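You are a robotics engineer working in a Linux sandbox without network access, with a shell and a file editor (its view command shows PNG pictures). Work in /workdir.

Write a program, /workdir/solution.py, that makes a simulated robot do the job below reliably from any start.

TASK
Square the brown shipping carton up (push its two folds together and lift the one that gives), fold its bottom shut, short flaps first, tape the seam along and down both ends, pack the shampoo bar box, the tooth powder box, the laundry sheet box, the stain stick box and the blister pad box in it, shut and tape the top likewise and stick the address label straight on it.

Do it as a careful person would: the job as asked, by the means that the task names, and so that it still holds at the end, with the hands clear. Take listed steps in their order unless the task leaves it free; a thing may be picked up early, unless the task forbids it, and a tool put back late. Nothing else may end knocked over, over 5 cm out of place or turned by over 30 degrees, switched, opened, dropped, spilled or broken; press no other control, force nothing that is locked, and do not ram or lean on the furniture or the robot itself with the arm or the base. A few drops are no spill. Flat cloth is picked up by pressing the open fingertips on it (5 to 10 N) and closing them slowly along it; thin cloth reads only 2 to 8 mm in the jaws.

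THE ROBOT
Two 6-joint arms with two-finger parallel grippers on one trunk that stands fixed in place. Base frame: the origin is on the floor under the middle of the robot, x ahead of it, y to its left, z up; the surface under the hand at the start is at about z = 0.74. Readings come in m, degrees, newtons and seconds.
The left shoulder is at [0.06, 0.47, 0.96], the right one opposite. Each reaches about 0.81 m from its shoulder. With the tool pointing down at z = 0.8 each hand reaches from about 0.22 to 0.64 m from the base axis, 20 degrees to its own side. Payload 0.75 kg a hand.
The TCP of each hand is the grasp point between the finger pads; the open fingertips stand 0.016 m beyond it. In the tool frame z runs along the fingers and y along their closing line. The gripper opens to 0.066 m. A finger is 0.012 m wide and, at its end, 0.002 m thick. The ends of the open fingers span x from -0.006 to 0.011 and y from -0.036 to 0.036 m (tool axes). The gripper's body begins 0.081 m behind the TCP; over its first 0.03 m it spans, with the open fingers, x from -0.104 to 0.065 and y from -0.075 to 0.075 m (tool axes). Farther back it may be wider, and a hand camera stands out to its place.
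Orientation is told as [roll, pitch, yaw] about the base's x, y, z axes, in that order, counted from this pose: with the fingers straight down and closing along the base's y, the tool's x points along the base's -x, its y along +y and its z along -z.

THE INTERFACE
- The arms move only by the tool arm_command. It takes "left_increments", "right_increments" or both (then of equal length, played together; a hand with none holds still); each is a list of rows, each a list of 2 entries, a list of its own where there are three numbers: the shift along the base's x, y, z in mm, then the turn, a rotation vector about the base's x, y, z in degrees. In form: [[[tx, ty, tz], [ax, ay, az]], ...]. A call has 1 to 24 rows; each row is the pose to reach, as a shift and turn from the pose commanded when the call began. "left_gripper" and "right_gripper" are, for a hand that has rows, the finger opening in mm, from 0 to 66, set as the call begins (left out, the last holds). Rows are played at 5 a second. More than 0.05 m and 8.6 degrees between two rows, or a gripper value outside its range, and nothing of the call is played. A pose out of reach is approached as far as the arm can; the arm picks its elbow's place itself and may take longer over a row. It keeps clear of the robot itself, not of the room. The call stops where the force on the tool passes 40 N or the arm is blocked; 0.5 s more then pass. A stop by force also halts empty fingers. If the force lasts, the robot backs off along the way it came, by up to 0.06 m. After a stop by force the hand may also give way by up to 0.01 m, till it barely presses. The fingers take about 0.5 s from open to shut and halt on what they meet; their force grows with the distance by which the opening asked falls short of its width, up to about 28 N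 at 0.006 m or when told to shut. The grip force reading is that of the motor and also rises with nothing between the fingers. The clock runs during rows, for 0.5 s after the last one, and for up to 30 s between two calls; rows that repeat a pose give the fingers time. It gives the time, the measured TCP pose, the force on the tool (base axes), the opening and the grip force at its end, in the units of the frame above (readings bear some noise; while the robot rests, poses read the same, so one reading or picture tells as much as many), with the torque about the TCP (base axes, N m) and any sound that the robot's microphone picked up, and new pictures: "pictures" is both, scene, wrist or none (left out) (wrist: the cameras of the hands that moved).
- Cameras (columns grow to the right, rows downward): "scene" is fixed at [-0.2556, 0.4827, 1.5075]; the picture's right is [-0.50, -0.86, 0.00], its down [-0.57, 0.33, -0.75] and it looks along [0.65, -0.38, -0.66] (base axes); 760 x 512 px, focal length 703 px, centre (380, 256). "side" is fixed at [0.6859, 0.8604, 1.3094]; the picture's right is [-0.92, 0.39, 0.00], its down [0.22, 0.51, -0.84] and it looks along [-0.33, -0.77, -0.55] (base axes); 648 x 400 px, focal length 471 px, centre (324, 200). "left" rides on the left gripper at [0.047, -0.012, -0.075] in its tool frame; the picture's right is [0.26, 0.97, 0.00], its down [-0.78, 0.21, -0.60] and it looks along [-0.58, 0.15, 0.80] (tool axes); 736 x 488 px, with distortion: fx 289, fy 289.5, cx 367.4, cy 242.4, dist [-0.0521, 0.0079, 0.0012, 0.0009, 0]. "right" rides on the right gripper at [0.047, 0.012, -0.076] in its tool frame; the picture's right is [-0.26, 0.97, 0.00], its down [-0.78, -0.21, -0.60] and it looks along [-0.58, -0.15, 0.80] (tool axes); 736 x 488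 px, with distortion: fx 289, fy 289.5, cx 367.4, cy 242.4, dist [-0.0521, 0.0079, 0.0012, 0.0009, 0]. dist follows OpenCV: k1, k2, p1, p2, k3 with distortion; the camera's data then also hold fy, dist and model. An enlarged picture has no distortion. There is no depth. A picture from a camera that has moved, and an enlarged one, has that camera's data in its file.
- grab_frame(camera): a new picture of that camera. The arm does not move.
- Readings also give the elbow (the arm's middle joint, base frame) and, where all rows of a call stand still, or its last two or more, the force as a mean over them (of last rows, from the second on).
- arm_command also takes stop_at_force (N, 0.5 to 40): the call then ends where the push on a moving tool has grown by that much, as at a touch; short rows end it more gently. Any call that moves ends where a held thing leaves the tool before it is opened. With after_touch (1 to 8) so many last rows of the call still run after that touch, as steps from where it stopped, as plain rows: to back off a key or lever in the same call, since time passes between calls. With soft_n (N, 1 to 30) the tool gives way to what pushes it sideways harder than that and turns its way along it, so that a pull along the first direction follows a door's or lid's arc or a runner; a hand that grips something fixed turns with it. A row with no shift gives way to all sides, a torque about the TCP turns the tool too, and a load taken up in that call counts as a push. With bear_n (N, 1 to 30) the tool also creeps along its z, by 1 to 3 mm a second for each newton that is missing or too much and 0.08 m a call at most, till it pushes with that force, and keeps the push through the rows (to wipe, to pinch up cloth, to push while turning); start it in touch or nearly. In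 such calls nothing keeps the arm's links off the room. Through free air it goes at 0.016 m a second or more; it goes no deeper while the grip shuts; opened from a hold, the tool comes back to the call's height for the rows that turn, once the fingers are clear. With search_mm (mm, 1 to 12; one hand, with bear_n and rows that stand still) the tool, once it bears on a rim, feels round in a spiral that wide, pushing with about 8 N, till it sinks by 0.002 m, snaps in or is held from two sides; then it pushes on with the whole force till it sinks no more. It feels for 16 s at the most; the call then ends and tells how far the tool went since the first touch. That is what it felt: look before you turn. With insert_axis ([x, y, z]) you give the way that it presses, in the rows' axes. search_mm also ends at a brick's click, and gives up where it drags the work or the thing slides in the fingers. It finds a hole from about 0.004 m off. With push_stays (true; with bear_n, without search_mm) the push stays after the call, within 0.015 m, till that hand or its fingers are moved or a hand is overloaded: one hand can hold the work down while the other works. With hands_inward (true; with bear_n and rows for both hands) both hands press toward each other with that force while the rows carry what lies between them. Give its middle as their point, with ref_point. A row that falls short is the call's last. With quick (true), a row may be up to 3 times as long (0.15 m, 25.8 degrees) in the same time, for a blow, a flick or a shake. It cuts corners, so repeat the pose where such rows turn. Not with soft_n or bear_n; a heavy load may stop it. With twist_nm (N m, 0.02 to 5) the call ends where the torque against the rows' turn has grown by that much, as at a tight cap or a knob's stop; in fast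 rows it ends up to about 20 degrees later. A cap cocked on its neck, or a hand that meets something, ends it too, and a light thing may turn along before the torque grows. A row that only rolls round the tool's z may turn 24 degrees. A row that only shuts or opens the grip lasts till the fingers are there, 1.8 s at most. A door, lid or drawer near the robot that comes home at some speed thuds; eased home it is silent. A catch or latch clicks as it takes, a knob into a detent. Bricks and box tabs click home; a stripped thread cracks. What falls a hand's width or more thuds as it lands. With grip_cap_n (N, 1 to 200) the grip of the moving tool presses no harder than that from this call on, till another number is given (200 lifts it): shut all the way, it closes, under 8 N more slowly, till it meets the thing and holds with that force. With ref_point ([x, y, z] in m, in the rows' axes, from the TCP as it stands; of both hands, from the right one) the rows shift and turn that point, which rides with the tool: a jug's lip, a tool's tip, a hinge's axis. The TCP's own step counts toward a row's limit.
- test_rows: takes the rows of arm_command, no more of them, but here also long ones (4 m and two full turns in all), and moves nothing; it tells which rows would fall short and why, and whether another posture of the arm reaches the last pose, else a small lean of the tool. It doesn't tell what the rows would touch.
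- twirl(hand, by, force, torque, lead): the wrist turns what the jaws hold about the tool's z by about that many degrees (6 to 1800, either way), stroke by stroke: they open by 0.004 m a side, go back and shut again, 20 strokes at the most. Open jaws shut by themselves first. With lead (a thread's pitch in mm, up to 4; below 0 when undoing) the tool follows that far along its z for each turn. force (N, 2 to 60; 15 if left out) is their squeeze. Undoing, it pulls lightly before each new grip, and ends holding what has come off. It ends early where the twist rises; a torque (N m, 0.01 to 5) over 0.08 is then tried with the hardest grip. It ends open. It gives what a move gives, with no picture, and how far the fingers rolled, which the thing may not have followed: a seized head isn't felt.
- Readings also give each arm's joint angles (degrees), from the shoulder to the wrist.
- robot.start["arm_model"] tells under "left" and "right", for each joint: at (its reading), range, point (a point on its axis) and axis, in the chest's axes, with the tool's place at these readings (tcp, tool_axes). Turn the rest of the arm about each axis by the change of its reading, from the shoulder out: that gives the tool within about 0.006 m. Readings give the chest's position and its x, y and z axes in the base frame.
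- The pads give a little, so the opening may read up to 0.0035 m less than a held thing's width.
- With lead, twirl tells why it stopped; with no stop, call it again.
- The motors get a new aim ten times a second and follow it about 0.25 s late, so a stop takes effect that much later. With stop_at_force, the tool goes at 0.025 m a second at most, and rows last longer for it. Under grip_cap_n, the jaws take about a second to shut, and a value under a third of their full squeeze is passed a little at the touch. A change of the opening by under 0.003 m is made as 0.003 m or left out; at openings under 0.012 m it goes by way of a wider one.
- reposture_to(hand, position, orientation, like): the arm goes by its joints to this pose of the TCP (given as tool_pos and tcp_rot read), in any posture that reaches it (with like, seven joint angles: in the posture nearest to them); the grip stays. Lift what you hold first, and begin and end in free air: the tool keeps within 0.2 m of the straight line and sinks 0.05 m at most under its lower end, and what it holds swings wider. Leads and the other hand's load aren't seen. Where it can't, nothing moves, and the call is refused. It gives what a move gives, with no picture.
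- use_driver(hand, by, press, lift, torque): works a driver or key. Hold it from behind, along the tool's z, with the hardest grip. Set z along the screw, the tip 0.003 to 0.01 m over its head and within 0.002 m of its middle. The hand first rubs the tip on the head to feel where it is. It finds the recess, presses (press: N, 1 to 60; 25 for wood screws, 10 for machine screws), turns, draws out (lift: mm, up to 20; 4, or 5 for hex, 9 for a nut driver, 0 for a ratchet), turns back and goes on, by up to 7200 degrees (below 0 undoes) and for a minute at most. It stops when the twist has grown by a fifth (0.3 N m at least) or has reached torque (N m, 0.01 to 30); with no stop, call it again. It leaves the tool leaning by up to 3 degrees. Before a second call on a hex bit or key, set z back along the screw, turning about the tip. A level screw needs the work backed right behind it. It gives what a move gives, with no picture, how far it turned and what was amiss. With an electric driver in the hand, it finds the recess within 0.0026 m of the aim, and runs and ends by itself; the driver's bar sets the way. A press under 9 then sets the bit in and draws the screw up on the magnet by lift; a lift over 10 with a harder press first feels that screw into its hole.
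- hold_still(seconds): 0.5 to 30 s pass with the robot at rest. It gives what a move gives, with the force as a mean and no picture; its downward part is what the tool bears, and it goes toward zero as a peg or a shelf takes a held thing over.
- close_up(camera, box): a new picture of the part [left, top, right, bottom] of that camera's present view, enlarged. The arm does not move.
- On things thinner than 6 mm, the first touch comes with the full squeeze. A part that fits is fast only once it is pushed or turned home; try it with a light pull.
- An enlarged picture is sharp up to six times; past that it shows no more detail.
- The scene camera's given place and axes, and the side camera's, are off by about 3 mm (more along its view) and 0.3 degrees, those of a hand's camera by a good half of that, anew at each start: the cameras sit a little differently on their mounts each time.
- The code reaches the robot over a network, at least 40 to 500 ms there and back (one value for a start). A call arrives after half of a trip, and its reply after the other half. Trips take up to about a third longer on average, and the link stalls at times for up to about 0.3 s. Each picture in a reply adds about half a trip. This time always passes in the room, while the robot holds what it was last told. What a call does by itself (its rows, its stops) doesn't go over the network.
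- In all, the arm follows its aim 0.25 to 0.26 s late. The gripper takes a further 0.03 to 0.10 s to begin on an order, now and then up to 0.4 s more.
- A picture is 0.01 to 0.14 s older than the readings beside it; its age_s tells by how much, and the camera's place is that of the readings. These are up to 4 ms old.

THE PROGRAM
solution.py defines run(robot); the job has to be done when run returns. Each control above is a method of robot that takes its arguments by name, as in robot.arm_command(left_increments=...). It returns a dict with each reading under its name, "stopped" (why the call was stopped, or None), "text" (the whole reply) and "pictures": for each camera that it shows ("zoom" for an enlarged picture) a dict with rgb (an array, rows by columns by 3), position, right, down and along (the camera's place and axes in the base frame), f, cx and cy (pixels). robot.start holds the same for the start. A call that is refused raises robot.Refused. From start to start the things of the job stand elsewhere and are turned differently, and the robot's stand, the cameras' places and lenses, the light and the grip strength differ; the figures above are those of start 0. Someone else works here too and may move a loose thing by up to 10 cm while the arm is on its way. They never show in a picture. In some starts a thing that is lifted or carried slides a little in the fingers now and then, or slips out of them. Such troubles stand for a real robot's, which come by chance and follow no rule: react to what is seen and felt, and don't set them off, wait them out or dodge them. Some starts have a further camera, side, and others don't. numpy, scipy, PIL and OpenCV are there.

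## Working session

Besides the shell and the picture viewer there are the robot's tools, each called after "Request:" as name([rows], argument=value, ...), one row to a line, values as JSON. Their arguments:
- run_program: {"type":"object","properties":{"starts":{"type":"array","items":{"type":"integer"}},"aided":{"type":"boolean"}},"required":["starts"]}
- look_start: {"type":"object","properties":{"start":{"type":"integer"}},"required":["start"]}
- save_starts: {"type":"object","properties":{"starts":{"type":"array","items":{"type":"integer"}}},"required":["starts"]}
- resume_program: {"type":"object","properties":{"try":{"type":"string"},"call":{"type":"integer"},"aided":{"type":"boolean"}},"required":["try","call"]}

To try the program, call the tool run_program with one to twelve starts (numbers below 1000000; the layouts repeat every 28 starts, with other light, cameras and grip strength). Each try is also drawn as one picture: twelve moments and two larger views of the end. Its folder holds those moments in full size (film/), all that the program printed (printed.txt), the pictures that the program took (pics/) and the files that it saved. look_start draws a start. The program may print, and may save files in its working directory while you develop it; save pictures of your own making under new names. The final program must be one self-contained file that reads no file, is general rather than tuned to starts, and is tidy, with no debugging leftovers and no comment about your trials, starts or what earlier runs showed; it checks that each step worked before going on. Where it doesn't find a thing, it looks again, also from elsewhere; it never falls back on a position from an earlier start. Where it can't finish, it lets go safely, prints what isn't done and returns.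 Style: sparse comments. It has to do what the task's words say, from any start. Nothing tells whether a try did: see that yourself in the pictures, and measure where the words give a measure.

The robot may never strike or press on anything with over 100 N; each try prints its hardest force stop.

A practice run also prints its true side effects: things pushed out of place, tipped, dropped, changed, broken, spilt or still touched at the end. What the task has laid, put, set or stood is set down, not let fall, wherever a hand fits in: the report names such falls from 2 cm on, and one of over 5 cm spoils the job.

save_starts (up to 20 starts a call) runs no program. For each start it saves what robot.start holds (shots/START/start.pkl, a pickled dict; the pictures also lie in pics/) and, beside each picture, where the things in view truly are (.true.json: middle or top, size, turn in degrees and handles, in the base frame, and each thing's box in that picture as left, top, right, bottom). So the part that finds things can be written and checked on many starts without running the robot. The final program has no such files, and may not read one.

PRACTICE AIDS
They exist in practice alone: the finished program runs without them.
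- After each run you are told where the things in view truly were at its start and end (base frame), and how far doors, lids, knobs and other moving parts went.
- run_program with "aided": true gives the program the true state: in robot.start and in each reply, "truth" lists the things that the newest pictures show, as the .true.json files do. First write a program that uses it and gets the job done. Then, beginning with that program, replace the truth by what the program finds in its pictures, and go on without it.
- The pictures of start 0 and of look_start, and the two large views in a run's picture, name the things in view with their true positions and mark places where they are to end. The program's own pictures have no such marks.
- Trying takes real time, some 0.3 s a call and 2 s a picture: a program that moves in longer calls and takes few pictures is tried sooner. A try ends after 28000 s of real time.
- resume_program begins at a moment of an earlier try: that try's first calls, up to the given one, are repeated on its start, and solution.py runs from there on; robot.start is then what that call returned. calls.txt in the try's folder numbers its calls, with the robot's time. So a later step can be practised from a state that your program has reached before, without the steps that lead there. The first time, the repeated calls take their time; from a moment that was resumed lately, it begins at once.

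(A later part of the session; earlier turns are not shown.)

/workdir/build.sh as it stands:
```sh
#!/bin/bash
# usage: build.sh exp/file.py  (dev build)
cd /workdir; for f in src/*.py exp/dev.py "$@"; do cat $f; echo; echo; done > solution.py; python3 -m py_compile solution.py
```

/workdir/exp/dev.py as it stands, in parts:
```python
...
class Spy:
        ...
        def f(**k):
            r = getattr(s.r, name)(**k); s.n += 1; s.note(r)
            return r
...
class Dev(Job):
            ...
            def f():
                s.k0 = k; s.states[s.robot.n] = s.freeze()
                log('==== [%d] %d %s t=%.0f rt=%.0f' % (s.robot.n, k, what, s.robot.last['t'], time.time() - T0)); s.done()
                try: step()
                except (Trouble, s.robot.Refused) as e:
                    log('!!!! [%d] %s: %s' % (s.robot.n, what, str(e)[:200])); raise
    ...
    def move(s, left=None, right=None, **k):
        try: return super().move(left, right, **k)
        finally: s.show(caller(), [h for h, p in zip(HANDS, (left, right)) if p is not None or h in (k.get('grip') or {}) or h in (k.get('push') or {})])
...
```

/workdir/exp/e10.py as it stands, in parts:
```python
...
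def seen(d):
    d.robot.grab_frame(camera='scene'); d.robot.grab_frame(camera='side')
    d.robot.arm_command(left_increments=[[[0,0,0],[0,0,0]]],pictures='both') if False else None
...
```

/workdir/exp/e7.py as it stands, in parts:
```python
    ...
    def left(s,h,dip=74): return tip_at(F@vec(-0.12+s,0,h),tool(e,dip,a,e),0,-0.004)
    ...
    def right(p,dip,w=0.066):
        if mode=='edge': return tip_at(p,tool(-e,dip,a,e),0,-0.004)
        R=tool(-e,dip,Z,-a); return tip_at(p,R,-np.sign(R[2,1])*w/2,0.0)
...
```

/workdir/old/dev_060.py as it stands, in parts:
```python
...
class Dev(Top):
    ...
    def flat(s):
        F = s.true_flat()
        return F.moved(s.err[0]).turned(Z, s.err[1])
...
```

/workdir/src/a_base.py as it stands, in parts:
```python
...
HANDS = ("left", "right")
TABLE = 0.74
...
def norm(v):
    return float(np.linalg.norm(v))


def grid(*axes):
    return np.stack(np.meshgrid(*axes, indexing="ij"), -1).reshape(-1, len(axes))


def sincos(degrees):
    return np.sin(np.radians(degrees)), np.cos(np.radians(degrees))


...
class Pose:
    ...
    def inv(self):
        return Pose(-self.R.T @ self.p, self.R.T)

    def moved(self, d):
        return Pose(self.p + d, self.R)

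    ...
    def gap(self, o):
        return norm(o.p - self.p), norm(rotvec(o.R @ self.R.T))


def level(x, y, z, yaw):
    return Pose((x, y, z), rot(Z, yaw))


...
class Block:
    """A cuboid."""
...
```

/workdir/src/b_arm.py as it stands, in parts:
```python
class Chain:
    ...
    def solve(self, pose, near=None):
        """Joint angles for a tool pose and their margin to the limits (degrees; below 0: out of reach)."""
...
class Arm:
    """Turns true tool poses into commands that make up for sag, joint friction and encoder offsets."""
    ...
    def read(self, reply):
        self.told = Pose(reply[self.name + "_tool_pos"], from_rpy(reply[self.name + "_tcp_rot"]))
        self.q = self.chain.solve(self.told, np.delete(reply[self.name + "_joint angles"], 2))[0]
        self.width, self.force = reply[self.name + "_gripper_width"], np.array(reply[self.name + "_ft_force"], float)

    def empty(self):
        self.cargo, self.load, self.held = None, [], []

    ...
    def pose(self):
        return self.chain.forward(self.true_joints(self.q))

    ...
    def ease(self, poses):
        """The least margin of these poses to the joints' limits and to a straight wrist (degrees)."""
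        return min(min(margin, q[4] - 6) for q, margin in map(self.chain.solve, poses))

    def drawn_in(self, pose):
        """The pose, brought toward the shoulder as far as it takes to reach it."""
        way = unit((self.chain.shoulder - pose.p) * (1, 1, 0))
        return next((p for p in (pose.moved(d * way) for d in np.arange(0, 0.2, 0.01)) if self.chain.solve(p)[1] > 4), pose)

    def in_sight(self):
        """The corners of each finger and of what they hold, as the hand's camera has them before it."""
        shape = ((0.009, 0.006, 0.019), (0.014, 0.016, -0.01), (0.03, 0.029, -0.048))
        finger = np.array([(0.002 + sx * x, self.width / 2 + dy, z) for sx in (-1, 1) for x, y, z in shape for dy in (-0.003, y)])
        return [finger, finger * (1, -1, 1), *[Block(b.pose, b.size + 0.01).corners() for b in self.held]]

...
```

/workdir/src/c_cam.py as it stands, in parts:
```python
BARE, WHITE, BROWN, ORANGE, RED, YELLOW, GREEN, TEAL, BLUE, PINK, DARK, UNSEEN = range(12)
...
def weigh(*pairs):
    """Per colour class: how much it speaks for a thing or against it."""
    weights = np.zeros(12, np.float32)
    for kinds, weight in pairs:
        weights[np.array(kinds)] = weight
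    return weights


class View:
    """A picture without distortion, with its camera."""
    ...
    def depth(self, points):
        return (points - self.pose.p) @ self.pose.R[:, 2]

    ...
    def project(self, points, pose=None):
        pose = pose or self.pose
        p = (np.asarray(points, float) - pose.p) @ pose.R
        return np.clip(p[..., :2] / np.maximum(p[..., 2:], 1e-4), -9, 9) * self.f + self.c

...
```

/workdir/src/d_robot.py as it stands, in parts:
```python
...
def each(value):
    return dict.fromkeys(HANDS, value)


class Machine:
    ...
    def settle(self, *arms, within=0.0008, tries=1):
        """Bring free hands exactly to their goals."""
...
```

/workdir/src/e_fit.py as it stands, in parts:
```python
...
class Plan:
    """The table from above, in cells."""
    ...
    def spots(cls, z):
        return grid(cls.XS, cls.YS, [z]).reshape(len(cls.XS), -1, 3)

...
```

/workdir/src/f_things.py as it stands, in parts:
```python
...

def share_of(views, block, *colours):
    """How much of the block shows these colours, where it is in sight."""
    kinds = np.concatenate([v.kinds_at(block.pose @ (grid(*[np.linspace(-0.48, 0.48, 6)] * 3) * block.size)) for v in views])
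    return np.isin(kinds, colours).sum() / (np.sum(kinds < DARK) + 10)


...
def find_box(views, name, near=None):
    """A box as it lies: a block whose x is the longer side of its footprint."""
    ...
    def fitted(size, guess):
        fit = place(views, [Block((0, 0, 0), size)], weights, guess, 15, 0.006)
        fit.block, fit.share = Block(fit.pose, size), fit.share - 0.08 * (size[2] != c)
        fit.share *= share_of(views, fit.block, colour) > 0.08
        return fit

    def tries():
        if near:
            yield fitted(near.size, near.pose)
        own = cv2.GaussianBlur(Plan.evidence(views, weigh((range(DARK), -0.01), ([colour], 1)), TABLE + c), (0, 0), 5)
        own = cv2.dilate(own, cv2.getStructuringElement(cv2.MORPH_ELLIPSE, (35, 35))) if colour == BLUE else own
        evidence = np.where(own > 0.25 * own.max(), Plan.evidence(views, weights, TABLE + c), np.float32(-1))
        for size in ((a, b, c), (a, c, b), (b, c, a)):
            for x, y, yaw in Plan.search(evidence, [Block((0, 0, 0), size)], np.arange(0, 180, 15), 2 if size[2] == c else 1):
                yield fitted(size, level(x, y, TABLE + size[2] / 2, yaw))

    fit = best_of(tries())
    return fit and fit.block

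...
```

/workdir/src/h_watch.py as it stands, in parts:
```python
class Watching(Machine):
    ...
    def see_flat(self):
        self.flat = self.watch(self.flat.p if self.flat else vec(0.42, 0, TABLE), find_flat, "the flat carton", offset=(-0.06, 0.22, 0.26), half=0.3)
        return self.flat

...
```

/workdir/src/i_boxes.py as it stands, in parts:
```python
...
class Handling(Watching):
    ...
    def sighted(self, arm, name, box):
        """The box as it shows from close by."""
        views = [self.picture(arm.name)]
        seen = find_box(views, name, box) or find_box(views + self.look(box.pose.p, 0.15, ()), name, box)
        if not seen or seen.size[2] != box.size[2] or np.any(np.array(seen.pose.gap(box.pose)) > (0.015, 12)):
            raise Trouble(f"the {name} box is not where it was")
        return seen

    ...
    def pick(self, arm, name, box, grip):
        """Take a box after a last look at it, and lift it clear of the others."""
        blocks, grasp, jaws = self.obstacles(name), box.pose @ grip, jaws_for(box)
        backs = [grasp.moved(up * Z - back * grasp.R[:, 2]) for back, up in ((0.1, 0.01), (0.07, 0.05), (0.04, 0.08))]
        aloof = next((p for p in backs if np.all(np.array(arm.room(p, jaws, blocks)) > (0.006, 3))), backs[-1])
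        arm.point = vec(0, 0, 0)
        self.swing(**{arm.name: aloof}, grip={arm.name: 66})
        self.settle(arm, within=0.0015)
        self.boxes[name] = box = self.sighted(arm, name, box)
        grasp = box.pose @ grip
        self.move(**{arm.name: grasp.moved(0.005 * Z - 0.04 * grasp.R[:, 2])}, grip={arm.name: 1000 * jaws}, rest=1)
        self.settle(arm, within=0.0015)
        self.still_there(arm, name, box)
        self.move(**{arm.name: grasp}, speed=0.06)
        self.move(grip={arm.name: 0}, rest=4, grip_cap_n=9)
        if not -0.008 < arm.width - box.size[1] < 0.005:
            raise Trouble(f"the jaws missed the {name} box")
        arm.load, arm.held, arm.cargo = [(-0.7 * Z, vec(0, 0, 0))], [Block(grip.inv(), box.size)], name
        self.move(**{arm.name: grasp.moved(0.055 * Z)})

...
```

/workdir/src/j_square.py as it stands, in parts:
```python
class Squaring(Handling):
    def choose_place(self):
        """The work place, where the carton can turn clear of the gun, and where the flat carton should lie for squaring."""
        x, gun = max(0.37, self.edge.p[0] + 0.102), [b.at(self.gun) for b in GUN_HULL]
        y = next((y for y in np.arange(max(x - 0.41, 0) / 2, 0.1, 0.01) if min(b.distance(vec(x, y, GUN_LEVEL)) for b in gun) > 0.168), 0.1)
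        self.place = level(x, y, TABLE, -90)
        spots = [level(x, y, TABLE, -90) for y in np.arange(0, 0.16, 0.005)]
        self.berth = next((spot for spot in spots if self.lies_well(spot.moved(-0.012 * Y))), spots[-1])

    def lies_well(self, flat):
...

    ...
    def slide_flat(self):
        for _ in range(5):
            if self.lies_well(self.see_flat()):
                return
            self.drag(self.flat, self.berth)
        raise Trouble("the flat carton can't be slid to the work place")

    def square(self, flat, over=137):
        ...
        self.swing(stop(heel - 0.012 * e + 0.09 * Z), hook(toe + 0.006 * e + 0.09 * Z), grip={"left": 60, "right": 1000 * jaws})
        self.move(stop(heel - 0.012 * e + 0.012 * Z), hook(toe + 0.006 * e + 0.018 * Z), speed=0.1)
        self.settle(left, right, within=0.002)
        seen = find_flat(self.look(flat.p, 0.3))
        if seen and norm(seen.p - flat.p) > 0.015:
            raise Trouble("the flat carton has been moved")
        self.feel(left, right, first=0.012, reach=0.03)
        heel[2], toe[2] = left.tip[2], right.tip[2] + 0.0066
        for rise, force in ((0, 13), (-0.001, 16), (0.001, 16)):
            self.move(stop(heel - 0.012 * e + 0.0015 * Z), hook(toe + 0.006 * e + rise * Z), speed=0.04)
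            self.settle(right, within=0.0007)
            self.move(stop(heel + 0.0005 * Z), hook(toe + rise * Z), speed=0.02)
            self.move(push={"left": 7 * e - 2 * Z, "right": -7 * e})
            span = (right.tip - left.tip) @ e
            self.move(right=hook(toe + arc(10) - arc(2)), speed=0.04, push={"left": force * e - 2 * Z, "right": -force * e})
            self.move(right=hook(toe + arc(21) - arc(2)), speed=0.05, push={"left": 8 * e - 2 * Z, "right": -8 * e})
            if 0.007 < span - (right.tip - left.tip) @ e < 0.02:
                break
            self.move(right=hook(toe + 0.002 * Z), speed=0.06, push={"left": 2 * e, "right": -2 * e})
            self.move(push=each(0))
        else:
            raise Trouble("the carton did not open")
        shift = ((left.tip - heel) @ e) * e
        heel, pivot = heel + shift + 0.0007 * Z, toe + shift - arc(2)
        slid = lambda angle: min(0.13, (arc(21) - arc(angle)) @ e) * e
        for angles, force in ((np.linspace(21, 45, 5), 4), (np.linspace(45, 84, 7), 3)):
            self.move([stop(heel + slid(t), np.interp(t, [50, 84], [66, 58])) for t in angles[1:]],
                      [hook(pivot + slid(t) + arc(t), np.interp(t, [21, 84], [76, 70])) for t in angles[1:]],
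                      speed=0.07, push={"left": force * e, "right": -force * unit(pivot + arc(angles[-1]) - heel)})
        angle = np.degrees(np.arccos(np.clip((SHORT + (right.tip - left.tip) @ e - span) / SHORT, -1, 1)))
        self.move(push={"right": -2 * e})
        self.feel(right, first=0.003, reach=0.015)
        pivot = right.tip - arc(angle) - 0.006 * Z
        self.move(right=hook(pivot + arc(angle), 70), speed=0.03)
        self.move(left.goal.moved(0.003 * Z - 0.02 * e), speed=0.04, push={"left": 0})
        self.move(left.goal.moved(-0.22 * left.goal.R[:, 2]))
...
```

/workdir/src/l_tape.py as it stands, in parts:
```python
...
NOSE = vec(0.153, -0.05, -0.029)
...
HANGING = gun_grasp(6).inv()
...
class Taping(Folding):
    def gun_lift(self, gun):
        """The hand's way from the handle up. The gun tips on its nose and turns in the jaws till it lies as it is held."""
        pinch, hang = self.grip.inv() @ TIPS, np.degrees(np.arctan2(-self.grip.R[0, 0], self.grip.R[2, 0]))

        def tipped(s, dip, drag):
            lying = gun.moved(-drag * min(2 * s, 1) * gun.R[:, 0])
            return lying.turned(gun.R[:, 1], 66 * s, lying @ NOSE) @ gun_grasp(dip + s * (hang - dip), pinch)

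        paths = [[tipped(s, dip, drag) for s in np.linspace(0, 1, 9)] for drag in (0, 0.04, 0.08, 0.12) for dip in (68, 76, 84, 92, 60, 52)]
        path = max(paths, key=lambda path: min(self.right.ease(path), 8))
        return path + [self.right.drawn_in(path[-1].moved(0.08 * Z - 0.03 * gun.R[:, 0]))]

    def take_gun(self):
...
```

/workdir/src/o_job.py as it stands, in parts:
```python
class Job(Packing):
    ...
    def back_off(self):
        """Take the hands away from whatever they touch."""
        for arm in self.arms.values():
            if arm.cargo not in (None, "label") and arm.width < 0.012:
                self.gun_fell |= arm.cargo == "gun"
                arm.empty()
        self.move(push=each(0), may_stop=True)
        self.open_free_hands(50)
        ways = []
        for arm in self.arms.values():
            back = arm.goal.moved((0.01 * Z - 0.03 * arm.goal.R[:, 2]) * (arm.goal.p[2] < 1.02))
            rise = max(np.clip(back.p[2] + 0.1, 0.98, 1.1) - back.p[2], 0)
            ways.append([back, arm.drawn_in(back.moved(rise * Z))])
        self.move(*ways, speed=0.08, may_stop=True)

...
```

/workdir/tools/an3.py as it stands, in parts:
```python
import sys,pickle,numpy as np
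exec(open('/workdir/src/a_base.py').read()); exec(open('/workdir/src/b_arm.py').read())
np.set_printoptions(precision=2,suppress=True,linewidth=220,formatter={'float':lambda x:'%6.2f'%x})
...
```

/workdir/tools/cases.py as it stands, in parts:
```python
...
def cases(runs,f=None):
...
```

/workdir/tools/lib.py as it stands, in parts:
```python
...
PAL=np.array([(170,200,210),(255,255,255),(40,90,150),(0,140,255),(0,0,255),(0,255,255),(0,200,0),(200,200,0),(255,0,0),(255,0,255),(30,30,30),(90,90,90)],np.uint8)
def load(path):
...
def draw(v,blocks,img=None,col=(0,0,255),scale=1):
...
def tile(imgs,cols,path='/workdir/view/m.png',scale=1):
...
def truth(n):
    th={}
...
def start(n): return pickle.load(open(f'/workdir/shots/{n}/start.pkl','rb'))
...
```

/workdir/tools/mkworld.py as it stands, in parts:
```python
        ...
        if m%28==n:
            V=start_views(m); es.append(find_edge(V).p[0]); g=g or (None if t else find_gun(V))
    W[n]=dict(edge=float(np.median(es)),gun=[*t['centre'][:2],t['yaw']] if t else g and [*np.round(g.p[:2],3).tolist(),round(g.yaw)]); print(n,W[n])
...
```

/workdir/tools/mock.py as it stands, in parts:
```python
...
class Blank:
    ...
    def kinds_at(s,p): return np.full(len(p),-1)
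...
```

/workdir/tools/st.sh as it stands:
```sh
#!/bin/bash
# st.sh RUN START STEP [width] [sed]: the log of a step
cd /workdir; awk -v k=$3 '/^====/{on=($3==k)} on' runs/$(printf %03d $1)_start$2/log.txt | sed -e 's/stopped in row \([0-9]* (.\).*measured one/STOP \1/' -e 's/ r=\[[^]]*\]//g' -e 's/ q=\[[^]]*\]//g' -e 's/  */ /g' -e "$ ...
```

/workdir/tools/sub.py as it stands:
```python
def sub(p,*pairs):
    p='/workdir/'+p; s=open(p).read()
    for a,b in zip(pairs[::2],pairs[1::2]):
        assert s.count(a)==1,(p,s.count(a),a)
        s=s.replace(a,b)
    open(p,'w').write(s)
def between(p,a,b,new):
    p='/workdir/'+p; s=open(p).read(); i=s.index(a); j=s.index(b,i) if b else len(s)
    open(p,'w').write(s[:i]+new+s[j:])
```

```bash
cd /workdir; tools/st.sh 64 37 3 200 's/# f=[^ ]*//' | grep -E "see |drag:(19|20)|====|!!!!" | head -30;  tools/st.sh 64 37 2 160 | head -32; python - <<'E'
import pickle
s=pickle.load(open('/workdir/runs/064_start37/states.pkl','rb')); k=sorted(s)[-1]; o=s[k]['own']; print(o['place'],o['berth'],o['gun'])
E
```

```text
==== [69] 3 square the carton up t=102 rt=423
 see find_flat [439, 2, 740]/-94 err [-2.0, -2.2, 0.0]/-0.7 0.4s
[79] drag:19 | l [454 172 769] d=[-0.2 -0.2 0.5] F=[8 -4 1] w=0.0 | r [425 -171 775] d=[0.2 1.4 3.1] F=[5 3 1] w=0.0  c=2 C=[445 91 742]/-94/0
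[80] drag:20 | l [410 172 769] d=[1.2 -1.1 0.2] F=[6 -2 -1] w=0.0 | r [411 -172 775] d=[2.7 0.6 3.3] F=[7 4 2] w=0.0  c=2 C=[410 91 742]/-89/0
 see find_flat [409, 2, 740]/-89 err [-1.8, -2.5, 0.0]/-0.6 0.4s
[92] drag:19 | l [410 174 770] d=[1.6 2.4 0.8] F=[3 -4 -1] w=0.0 | r [413 -173 774] d=[2.0 0.2 2.2] F=[6 4 1] w=0.0  c=2 C=[411 91 743]/-90/1
[93] drag:20 | l [412 176 770] d=[2.9 3.6 1.0] F=[3 -4 -1] w=0.0 | r [411 -172 774] d=[2.5 0.2 2.0] F=[8 3 1] w=0.0  c=2 C=[412 92 743]/-91/1
 see find_flat [409, 3, 740]/-90 err [-1.0, -2.1, 0.0]/-0.1 0.4s
[105] drag:19 | l [411 172 771] d=[0.3 -1.5 1.6] F=[5 -3 -1] w=0.0 | r [411 -171 773] d=[1.1 0.5 2.3] F=[3 2 2] w=0.0  c=2 C=[410 92 744]/-90/1
[106] drag:20 | l [410 172 771] d=[1.1 -1.0 1.3] F=[6 -2 0] w=0.0 | r [411 -172 773] d=[2.1 0.9 2.3] F=[5 4 3] w=0.0  c=2 C=[409 92 744]/-90/1
 see find_flat [407, 3, 740]/-89 err [-1.5, -2.7, 0.0]/-0.8 0.4s
[117] drag:19 | l [408 172 770] d=[0.3 -1.4 1.1] F=[3 -3 -1] w=0.0 | r [410 -172 773] d=[1.3 0.2 1.8] F=[3 2 2] w=0.0  c=2 C=[408 92 744]/-89/1
[118] drag:20 | l [409 172 769] d=[-0.0 -0.9 0.3] F=[-8 5 7] w=0.0 | r [410 -172 773] d=[1.1 0.3 2.1] F=[3 4 4] w=0.0  c=2 C=[409 92 743]/-90/1
 see find_flat [407, 3, 740]/-89 err [-0.5, -2.3, 0.0]/-0.0 0.3s
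[129] drag:19 | l [407 173 770] d=[0.9 -0.4 0.6] F=[3 -4 0] w=0.0 | r [415 -171 773] d=[2.5 0.8 2.3] F=[7 5 2] w=0.0  c=2 C=[408 92 743]/-89/1
[130] drag:20 | l [410 173 770] d=[1.5 0.3 0.4] F=[-5 4 5] w=0.0 | r [411 -171 773] d=[2.1 1.1 2.3] F=[7 4 3] w=0.0  c=2 C=[410 92 743]/-90/1
!!!! [132] square the carton up: the flat carton can't be slid to the work place
==== [132] 3 recover t=178 rt=705
==== [137] 3 square the carton up t=185 rt=721
 see find_flat [408, 3, 740]/-90 err [-1.7, -2.0, 0.0]/-0.6 0.4s
 see find_flat [408, 3, 740]/-90 err [1.2, -1.4, 0.0]/0.6 0.5s
 see find_carton [404, -62, 825]/-90 err [-0.1, -0.3, -0.2]/-0.4 corner 73(73) flaps [1, 0, 0, 0]([0, 0, 0, 0]) 0.3s
==== [25] 2 make room t=29 rt=156
[26] pick:6 | l [639 310 850] d=[0.0 -0.6 1.3] F=[1 -2 3] w=66.0 
 see blister pad [730, 304, 753]/-6 err [2.1, -2.0, 0.0]/0.4 0.0s
[28] pick:10 | l [678 307 800] d=[-0.0 0.2 1.7] F=[-9 3 3] w=66.0 
[29] pick:11 | l [679 308 798] d=[0.5 1.3 -0.1] F=[-9 5 2] w=66.0 
 share still_there 0.00
 share still_there 0.95
[31] pick:13 | l [704 304 763] d=[0.7 -0.5 0.2] F=[-11 4 4] w=66.0 
[32] pick:14 | l [706 304 763] d=[2.0 -0.4 0.8] F=[-6 2 4] w=47.1 
[33] pick:18 | l [707 305 820] d=[2.9 0.3 2.9] F=[10 -4 -5] w=47.1 
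[34] put_down:3 STOP 8 (l | l [576 534 859] d=[-0.0 -0.0 -0.0] F=[-3 1 -1] w=23.1 
!!!! [34] make room: the arms were stopped: STOP 8 (l
==== [34] 2 recover t=50 rt=238
[37] back_off:6 | l [576 535 856] d=[-0.6 0.9 -2.7] F=[0 0 3] w=0.0 | r [461 -420 1030] d=[-0.0 -0.0 -0.0] F=[-4 -1 -1] w=66.0 
[38] open_free_hands:3 | r [462 -421 1030] d=[0.1 -0.1 0.1] F=[-2 -1 -1] w=49.9 
[39] back_off:13 | l [560 523 991] d=[-0.4 0.1 -0.7] F=[1 0 -5] w=0.0 | r [461 -421 1097] d=[-0.5 -0.6 -2.8] F=[-8 0 -6] w=49.9 
[40] put_down:3 | l [703 304 815] d=[-1.3 -1.1 -2.3] F=[-10 3 3] w=0.0 
[41] set_down:1 | l [703 304 773] d=[-0.6 -0.7 -1.7] F=[-9 3 3] w=0.0 
!!!! [41] recover: the blister pad box slipped out
==== [41] 2 recover t=60 rt=263
[44] back_off:6 | l [703 303 772] d=[-0.5 -1.3 -2.7] F=[-7 1 3] w=0.0 | r [461 -421 1098] d=[-0.1 -0.6 -2.4] F=[-6 -1 -4] w=49.9 
[45] open_free_hands:3 | l [703 305 771] d=[-0.3 0.3 -3.7] F=[-4 2 2] w=50.4 | r [461 -421 1098] d=[0.0 -0.6 -2.3] F=[-6 -1 -4] w=49.9 
[46] back_off:13 | l [684 306 978] d=[-1.1 -0.9 -1.6] F=[4 -2 -4] w=50.4 | r [462 -421 1098] d=[0.4 -0.3 -2.3] F=[-5 0 -2] w=49.9 
==== [46] 2 make room t=67 rt=280
[49] find_boxes:6 | l [330 332 1036] d=[-0.6 1.8 -4.0] F=[6 -3 0] w=66.0 
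 see shampoo bar [372, 372, 757]/2 err [1.1, -0.8, 0.0]/0.2 0.1s
 see tooth powder [508, 352, 758]/157 err [1.5, -0.7, 0.0]/0.2 0.0s
 see laundry sheet [596, 462, 755]/5 err [0.1, -1.2, 0.0]/0.5 0.0s
 see stain stick [543, 557, 756]/10 err [1.9, -0.4, 0.0]/-0.1 0.3s
 see blister pad [670, 475, 780]/0 NONE 0.3s
 see find_flat [439, 2, 740]/-94 err [-1.0, -3.7, 0.0]/-0.3 0.3s
[51] pick:6 | l [635 475 891] d=[-0.7 0.3 -2.6] F=[-10 -1 0] w=66.0 
('Pose', {'p': ('arr', [0.40600000000000014, 0.0, 0.74]), 'R': ('arr', [[1.5710268121845538e-12, 1.0, 0.0], [-1.0, 1.5710268121845538e-12, 0.0], [0.0, 0.0, 1.0]])}) ('Pose', {'p': ('arr', [0.40600000000000014, 0.0, 0.74]), 'R': ('arr', [[1.5710268121845538e-12, 1.0, 0.0], [-1.0, 1.5710268121845538e-12, 0.0], [0.0, 0.0, 1.0]])}) ('Pose', {'p': ('arr', [0.5723775114922476, -0.255671871513327, 0.769]), 'R': ('arr', [[0.992749058215557, -0.12020527198140911, 0.0], [0.12020527198140911, 0.992749058215557, 0.0], [0.0, 0.0, 1.0]])})
```

```bash
cd /workdir; python - <<'E'
exec(open('/workdir/tools/sub.py').read())
sub('src/j_square.py',
 "if self.lies_well(spot.moved(-0.012 * Y))), spots[-1])","if self.lies_well(spot.moved((0.01, -0.012, 0)))), spots[-1])",
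 "            if self.lies_well(self.see_flat()):\n","            if self.lies_well(self.see_flat()) or np.all(np.array(self.flat.gap(self.berth)) < (0.008, 3)):\n",
 '''        for rise, force in ((0, 13), (-0.001, 16), (0.001, 16)):
            self.move(stop(heel - 0.012 * e + 0.0015 * Z), hook(toe + 0.006 * e + rise * Z), speed=0.04)
            self.settle(right, within=0.0007)
            self.move(stop(heel + 0.0005 * Z), hook(toe + rise * Z), speed=0.02)
            self.move(push={"left": 7 * e - 2 * Z, "right": -7 * e})
            span = (right.tip - left.tip) @ e
            self.move(right=hook(toe + arc(10) - arc(2)), speed=0.04, push={"left": force * e - 2 * Z, "right": -force * e})
            self.move(right=hook(toe + arc(21) - arc(2)), speed=0.05, push={"left": 8 * e - 2 * Z, "right": -8 * e})
            if 0.007 < span - (right.tip - left.tip) @ e < 0.02:
                break
            self.move(right=hook(toe + 0.002 * Z), speed=0.06, push={"left": 2 * e, "right": -2 * e})
''','''        # The left fingertip has to meet the lower of the two layers, or it holds the upper one down.
        for dip, rise, force in ((71, 0, 14), (66, -0.001, 16), (75, 0.001, 16)):
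            low = heel + 0.01 * (sincos(dip)[1] - sincos(66)[1]) * Z
            self.move(stop(low - 0.012 * e + 0.0015 * Z, dip), hook(toe + 0.006 * e + rise * Z), speed=0.04)
            self.settle(right, within=0.0007)
            self.move([stop(low - 0.007 * e, dip), stop(low, dip)], hook(toe + rise * Z), speed=0.02)
            self.move(push={"left": 7 * e - 2 * Z, "right": -7 * e})
            span = (right.tip - left.tip) @ e
            self.move(right=hook(toe + arc(10) - arc(2)), speed=0.04, push={"left": force * e - 2 * Z, "right": -force * e})
            self.move(stop(heel + 0.0005 * Z), [hook(toe + arc(t) - arc(2)) for t in (21, 31)], speed=0.05, push={"left": 6.5 * e - Z, "right": -6.5 * e})
            if 0.017 < span - (right.tip - left.tip) @ e < 0.035:
                break
            self.move(right=[hook(toe + arc(15) - arc(2)), hook(toe + 0.002 * Z)], speed=0.06, push={"left": 2 * e, "right": -2 * e})
''',
 "min(0.13, (arc(21) - arc(angle)) @ e) * e","min(0.13, (arc(31) - arc(angle)) @ e) * e",
 "((np.linspace(21, 45, 5), 4),","((np.linspace(31, 45, 4), 4),",
 "np.interp(t, [21, 84], [76, 70])","np.interp(t, [31, 84], [76, 70])")
sub('src/b_arm.py','''    def drawn_in(self, pose):
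        """The pose, brought toward the shoulder as far as it takes to reach it."""''','''    def drawn_in(self, pose, margin=4):
        """The pose, brought toward the shoulder as far as it takes to reach it."""''',"self.chain.solve(p)[1] > 4), pose)","self.chain.solve(p)[1] > margin), pose)")
sub('src/l_tape.py','''        path = max(paths, key=lambda path: min(self.right.ease(path), 8))
        return path + [self.right.drawn_in(path[-1].moved(0.08 * Z - 0.03 * gun.R[:, 0]))]
''','''        # On a stretched arm the joints' friction reads as a great force.
        path = max(paths, key=lambda path: min(self.right.ease(path), 8) + min(self.right.ease(path[-1:]), 17) / 3)
        return path + [self.right.drawn_in(path[-1].moved(0.08 * Z - 0.03 * gun.R[:, 0]), 22)]
''')
sub('src/o_job.py','''        for arm in self.arms.values():
            if arm.cargo not in (None, "label") and arm.width < 0.012:
                self.gun_fell |= arm.cargo == "gun"
                arm.empty()
        self.move(push=each(0), may_stop=True)
''','''        self.move(push=each(0), rest=2, may_stop=True)
        for arm in self.arms.values():
            if arm.cargo not in (None, "label") and arm.width < 0.012:
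                self.gun_fell |= arm.cargo == "gun"
                arm.empty()
''')
sub('src/i_boxes.py','''        if not seen or seen.size[2] != box.size[2] or np.any(np.array(seen.pose.gap(box.pose)) > (0.015, 12)):
''','''        self.boxes[name] = seen or box
        if not seen or seen.size[2] != box.size[2] or np.any(np.array(seen.pose.gap(box.pose)) > (0.015, 12)):
''',"        self.boxes[name] = box = self.sighted(arm, name, box)\n","        box = self.sighted(arm, name, box)\n")
E
sed -i 's/find_edge(V)/find_table(V,0.5)[0]/' tools/mkworld.py tools/t_find.py
cat > tools/t_gunlift.py <<'E'
exec(open('/workdir/tools/lib.py').read())
for n in range(28):
    th=truth(n); t=th.get('red tape gun')
    if not t: continue
    j=Job.__new__(Job); j.right=Arm('right',start(0)); j.grip=HANGING
    gun=level(*t['centre'],t['yaw']); path=j.gun_lift(gun)
    qs=[j.right.chain.solve(p) for p in path]
    nose=(path[-2]@HANGING@NOSE-gun@NOSE)
    print(n,np.round(gun.p*1000),'drag %.0f'%(1000*norm(nose)),'ease %.0f'%j.right.ease(path),'q3',[round(q[0][2]) for q in qs[-3:]],'q5',round(qs[0][0][4]),np.round(1000*(path[-1].p-path[-2].p)),np.round(1000*path[-1].p))
E
python tools/t_gunlift.py
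```

```text
2 [ 406. -264.  769.] drag 0 ease 12 q3 [100, 92, 87] q5 18 [-30.  -5.  80.] [ 460. -274. 1050.]
10 [ 491. -158.  769.] drag 40 ease 15 q3 [76, 63, 63] q5 21 [-37. -14.  80.] [ 500. -178. 1050.]
11 [ 517. -241.  769.] drag 0 ease 12 q3 [70, 55, 63] q5 18 [-57. -17.  80.] [ 544. -263. 1050.]
13 [ 460. -541.  769.] drag 0 ease 10 q3 [97, 88, 83] q5 16 [-29.  -6.  80.] [ 515. -549. 1050.]
14 [ 378. -308.  769.] drag 0 ease 17 q3 [109, 102, 97] q5 23 [-28. -10.  80.] [ 433. -309. 1050.]
16 [ 498. -207.  769.] drag 0 ease 18 q3 [71, 57, 61] q5 24 [-48. -11.  80.] [ 533. -232. 1050.]
23 [ 440. -284.  769.] drag 0 ease 12 q3 [97, 88, 82] q5 18 [-30.   2.  80.] [ 491. -306. 1050.]
24 [ 417. -341.  769.] drag 0 ease 19 q3 [104, 97, 92] q5 25 [-30.  -5.  80.] [ 471. -351. 1050.]
27 [ 494. -168.  769.] drag 40 ease 12 q3 [77, 64, 64] q5 18 [-36. -17.  80.] [ 504. -186. 1050.]
```

```bash
cd /workdir; cat > tools/raw.py <<'E'
__name__='x'
exec(open('/workdir/tools/cases.py').read())
def back2(v):
    if isinstance(v,tuple):
        if v[0]=='arr': return np.array(v[1])
        o=object.__new__(globals()[v[0]]); vars(o).update(back2(v[1])); return o
    if isinstance(v,dict): return {k:back2(x) for k,x in v.items()}
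    return [back2(x) for x in v] if isinstance(v,list) else v
def raw_views(d,a,b):
    """calibrated views of calls a+1..b"""
    st=pickle.load(open(d+'/states.pkl','rb')); ks=sorted(st); s=back2(st[ks[-1]])
    calls=[int(l.split()[0]) for l in open(d+'/calls.txt') if 'grab' in l or 'close' in l]
    pics=[p for p in sorted(glob.glob(d+'/pics/*.png'),key=lambda p:int(os.path.basename(p).split('_')[0])) if '/000_' not in p]
    S=start(0); out=[]
    for n,p in zip(calls,pics):
        if a<n<=b:
            v=load(p)
            if v.name=='zoom': v.name='scene' if v.told.p[0]<0.1 and norm(v.told.p-s['cam'])<0.01 else 'side'
            v.table=s['own']['tables'][v.name]; v.slack=2
            if v.name in HANDS:
                arm=Arm(v.name,S); mount=arm.told.inv()@View(S['pictures'][v.name],v.name).told
                arm.offset=s['arms'][v.name]['offset']; arm.q=arm.chain.solve(v.told@mount.inv())[0]; arm.width=0.066
                v.pose,v.hidden=arm.pose@mount,[arm.pose@q for q in arm.in_sight()]
            v.pose=v.pose@s['own']['mounts'][v.name]; out.append(v)
    return out
E
cat > /tmp/t.py <<'E'
exec(open('/workdir/tools/raw.py').read())
imgs=[]
for d,a,b,w in (('runs/064_start37',46,50,Block(level(.670,.475,.78,90),(0.048,0.026,0.08))),('runs/064_start41',16,25,Block(level(.652,-.154,.753,-106),(0.08,0.048,0.026)))):
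    vs=raw_views(d,a,b); got=find_box(vs,'blister pad'); print(got and (got.pose.p,got.pose.yaw,got.size))
    for v in vs:
        p=w.pose.p; px=v.project(p); h=int(0.08*v.f[0]/max(v.depth(p),0.05))+5
        if v.depth(p)<0 or (px<0).any() or (px>v.size).any(): continue
        for img in (v.rgb[...,::-1].copy(),PAL[v.kinds]):
            draw(v,[w],img,(0,255,0))
            if got: draw(v,[got],img,(255,0,0))
            imgs.append(cv2.resize(cv2.getRectSubPix(img,(2*h,2*h),tuple(map(float,px))),(240,240),interpolation=cv2.INTER_CUBIC))
tile(imgs,6)
E
python /tmp/t.py
```

```text
None
(array([ 0.63, -0.16,  0.75]), -14.63242093027081, array([0.08, 0.05, 0.03]))
```

View /workdir/view/m.png

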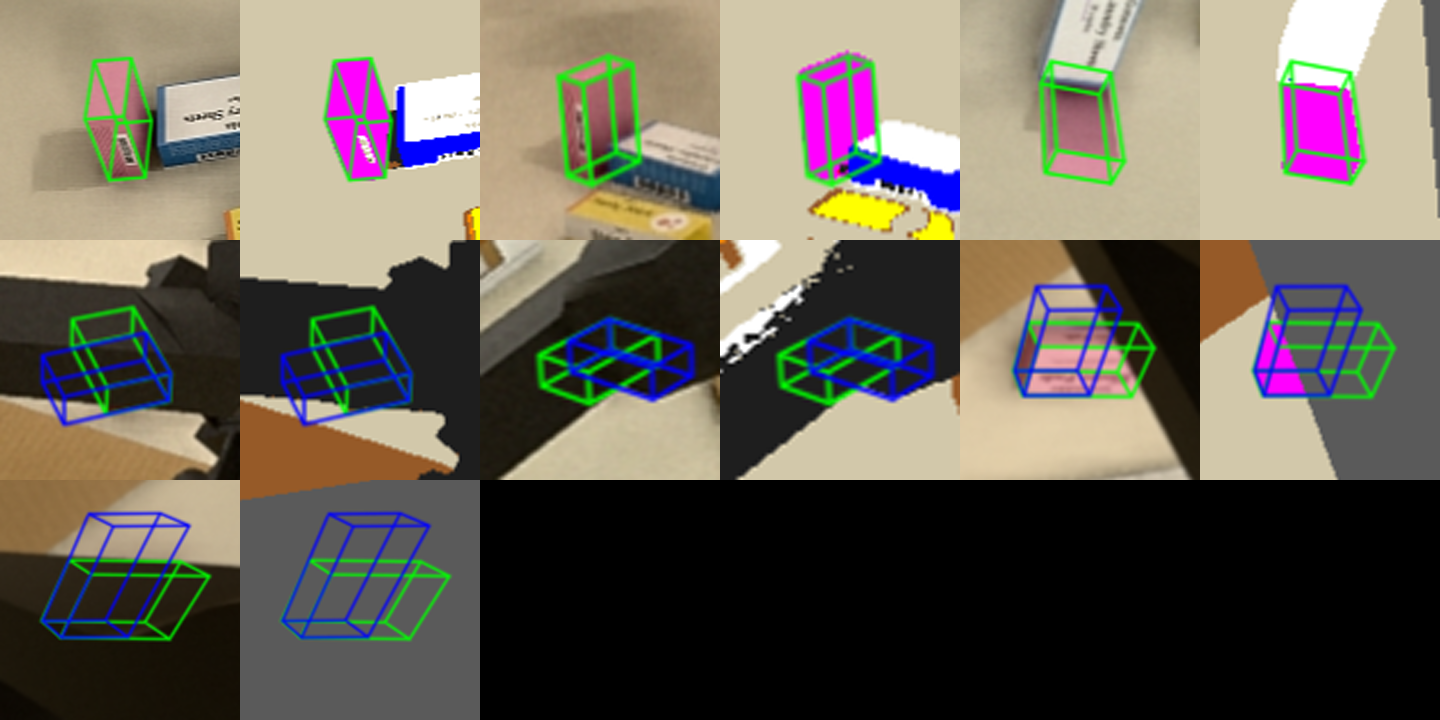

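```bash
cd /workdir; (time python tools/cases.py find_box 61 62 63 64/28 64/29 64/30 64/33 64/34 64/35 64/47) 2>&1 | tail -12; python - <<'E'
exec(open('/workdir/tools/sub.py').read())
sub('src/f_things.py','''def share_of(views, block, *colours):
    """How much of the block shows these colours, where it is in sight."""
    kinds = np.concatenate([v.kinds_at(block.pose @ (grid(*[np.linspace(-0.48, 0.48, 6)] * 3) * block.size)) for v in views])
    return''','''def kinds_over(views, block):
    return np.array([v.kinds_at(block.pose @ (grid(*[np.linspace(-0.48, 0.48, 6)] * 3) * block.size)) for v in views])


def share_of(views, block, *colours):
    """How much of the block shows these colours, where it is in sight."""
    kinds = kinds_over(views, block)
    return''',
"        fit.share *= share_of(views, fit.block, colour) > 0.08\n","        fit.share *= share_of(views, fit.block, colour) > 0.08 and np.mean(kinds_over(views, fit.block) < DARK, 1).max() > 0.5\n",
'''        own = cv2.GaussianBlur(Plan.evidence(views, weigh((range(DARK), -0.01), ([colour], 1)), TABLE + c), (0, 0), 5)
        own = cv2.dilate(own, cv2.getStructuringElement(cv2.MORPH_ELLIPSE, (35, 35))) if colour == BLUE else own
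        evidence = np.where(own > 0.25 * own.max(), Plan.evidence(views, weights, TABLE + c), np.float32(-1))
        for size in ((a, b, c), (a, c, b), (b, c, a)):
''','''        for size in ((a, b, c), (a, c, b), (b, c, a)):
            z = TABLE + max(c, size[2] / 2)
            own = cv2.GaussianBlur(Plan.evidence(views, weigh((range(DARK), -0.01), ([colour], 1)), z), (0, 0), 5)
            own = cv2.dilate(own, cv2.getStructuringElement(cv2.MORPH_ELLIPSE, (35, 35))) if colour == BLUE else own
            evidence = np.where(own > 0.25 * own.max(), Plan.evidence(views, weights, z), np.float32(-1))
''')
E
python /tmp/t.py; (time python tools/cases.py find_box 61 62 63 64/28 64/29 64/30 64/33 64/34 64/35 64/47) 2>&1 | tail -12
```

```text
064/28#48 s13 shampoo bar 1 [12, 0, 0]/-1
064/29#13 s2 stain stick 3 [-1, -7, 0]/0
064/29#46 s13 stain stick 3 [-1, -7, 0]/0
064/34#19 s2 laundry sheet 3 [0, -8, 0]/1
064/34#45 s13 laundry sheet 3 [0, -8, 0]/0
064/47#7 s1 stain stick 6 NONE
064/47#37 s2 stain stick 1 [-3, -7, 0]/1
find_box 405 median 2.5 p90 5.5 60s

real	1m0.272s
user	0m57.860s
sys	0m1.277s
(array([0.67, 0.47, 0.78]), 64.81741831943908, array([0.05, 0.03, 0.08]))
None
064/33#60 s13 tooth powder 3 NONE
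064/34#19 s2 laundry sheet 3 [0, -8, 0]/1
064/34#45 s13 laundry sheet 3 [0, -8, 0]/0
064/47#7 s1 stain stick 6 NONE
064/47#13 s2 stain stick 3 NONE
064/47#20 s2 stain stick 3 NONE
064/47#37 s2 stain stick 1 [-3, -7, 0]/1
find_box 405 median 2.5 p90 5.7 69s

real	1m9.385s
user	1m7.909s
sys	0m1.133s
```

```bash
cd /workdir; cat tools/mock.py | head -70; ./build.sh; timeout 500 python tools/mock.py 0 9 10 2>&1 | tail -12
```

```text
"""Kinematic dry run of src/: python3 tools/mock.py START..."""
exec(open('/workdir/tools/lib.py').read())
VERB=os.environ.get('V')
def r0(v, k=1): return np.round(np.array(v) * k).astype(int).tolist()
def caller():
    f = sys._getframe(2); sw=False
    while f.f_code.co_name in ('move', 'both', 'swing', 'settle', 'feel', 'unwind', 'carry_gun', '<lambda>', '<listcomp>','watch','command'):
        sw|=f.f_code.co_name=='swing'; f = f.f_back
    return '%s:%d' % (f.f_code.co_name, f.f_lineno - f.f_code.co_firstlineno),sw
class Robot:
    class Refused(Exception): pass
    def __init__(s,n): s.start=start(n); s.t=0; s.n=0
    def arm_command(s,**a):
        s.n+=1; s.t+=0.2*len(a.get('left_increments') or a['right_increments'])+0.7
        return dict(text='',heard='rip')
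WORLD=json.load(open('/workdir/tools/world.json'))
real_command,real_read=Arm.command,Arm.read
def read(arm,reply):
    if 'left_tool_pos' in reply: return real_read(arm,reply)
    arm.q=arm.aim.copy()
Arm.read=read
def command(arm,pose):
    before=arm.aim.copy(); out=real_command(arm,pose); job.check(arm,pose,before); return out
Arm.command=command
class Blank:
    def __init__(s): s.hidden=[]
    def kinds_at(s,p): return np.full(len(p),-1)
class Sim(Job):
    def still_there(s,*a): pass
    def stow(s,*a): s.stowing=s.left.cargo; super().stow(*a)
    def is_packed(s,name): super().is_packed(name); return True
    def __init__(s,n):
        super().__init__(Robot(n)); s.n=n; s.said={}; s.low={}; s.stowing=None
    def note(s,tag,what,value,text=''):
        k=(tag,what)
        if k not in s.said or value<s.said[k][0]: s.said[k]=(value,text)
    def check(s,arm,pose,before):
        tag,sw=caller(); tag+=arm.name[0]; carry=sys._getframe(4).f_code.co_name=='carry_gun' or sys._getframe(5).f_code.co_name=='carry_gun'; sw|=carry; tag+='c'*carry
        q,m=arm.chain.solve(pose,arm.aim)
        if m<2: s.note(tag,'limit',m,r0(q))
        if q[4]<6: s.note(tag,'straight',q[4],r0(q))
        if np.abs(arm.aim-before).max()>30: s.note(tag,'jump',-np.abs(arm.aim-before).max(),r0(before)+r0(arm.aim))
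        pts=lambda a,p,q: np.vstack([np.linspace(*a.chain.links(q)[0][[4,2]],6),p@np.vstack([BODY,fingers(a.width),*[b.corners() for b in a.held]])])
        P=pts(arm,pose,q); R=np.r_[[0.035]*6,np.zeros(len(P)-6)]
        if arm.cargo=='gun' and not tag.startswith('take') and not (tag.startswith('put') and not carry):
            G=np.vstack([b.at(pose@s.grip).corners() for b in GUN_HULL]); P=np.vstack([P,G]); R=np.r_[R,np.zeros(len(G))]
        things={'platform':[PLATFORM],**{k[:2]:[b] for k,b in s.boxes.items() if k not in (s.left.cargo,s.right.cargo,s.stowing)}}
        if s.gun and s.right.cargo!='gun' and not tag.startswith(('take_gun','put_gun')): things['gun']=[b.at(s.gun) for b in GUN_HULL]
        if s.label and not tag.startswith('take_label'): things['feeder']=[FEEDER.at(s.label)]
        if s.carton and (sw or tag.startswith(('pick','put_','take'))): things['carton']=s.carton.blocks()
        for k,bs in things.items():
            if tag.startswith(('pick','pull_in','put_down','set_down')) and len(k)==2 and not sw: continue
            d=min((b.distance(P)-R).min() for b in bs)
            if d<0.004: s.note(tag,k,d*1000)
        if P[6:6+len(BODY),2].min()<TABLE+0.004: s.note(tag,'table',1000*(P[6:6+len(BODY),2].min()-TABLE))
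        o=s.left if arm is s.right else s.right; Q=pts(o,o.goal,o.aim)
        d=(np.linalg.norm(P[:,None]-Q,axis=2)-R[:,None]-np.r_[[0.035]*6,np.zeros(len(Q)-6)]).min()
        if d<0.025: s.note(tag,'arms',d*1000)
        if s.carton and not tag.startswith(('pick','put_','take','set_down','pull_in')):
            for p in P[P[:,2]<TABLE+0.09]:
                k=tuple(r0((p-s.place.p)[:2]/0.03)); s.low[k]=min(s.low.get(k,9),p[2]-TABLE)
    def move(s,left=None,right=None,**k):
        ok=super().move(left,right,**k); tag=caller()[0]
        for h,w in (k.get('grip') or {}).items():
            s.arms[h].width=w/1000
            if w==0 and tag.startswith('pick'): s.arms[h].width=sys._getframe(1).f_locals['box'].size[1]
            if w==0 and tag.startswith('take_gun'): s.arms[h].width=0.02
        return ok
    def feel(s,*arms,first=0.006,**k): s.move(**{a.name:a.goal.moved(-first*Z) for a in arms}); return True
    def picture(s,name,*a,**k): s.robot.t+=0.5; s.robot.n+=1; return Blank()
== 0 place [38, 2] berth [37, 0] l:sh l:to drag[-7, 0]/8 | calls 606 t 979 cpu 22
    
== 9 place [38, 2] berth [40, 2] l:bl drag[-4, 2]/3 | calls 594 t 967 cpu 16
    shove:19r limit 2
== 10 place [38, 4] berth [37, 14] drag[-8, 1]/0 | calls 581 t 951 cpu 13
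    fold_short:5l limit 2
```

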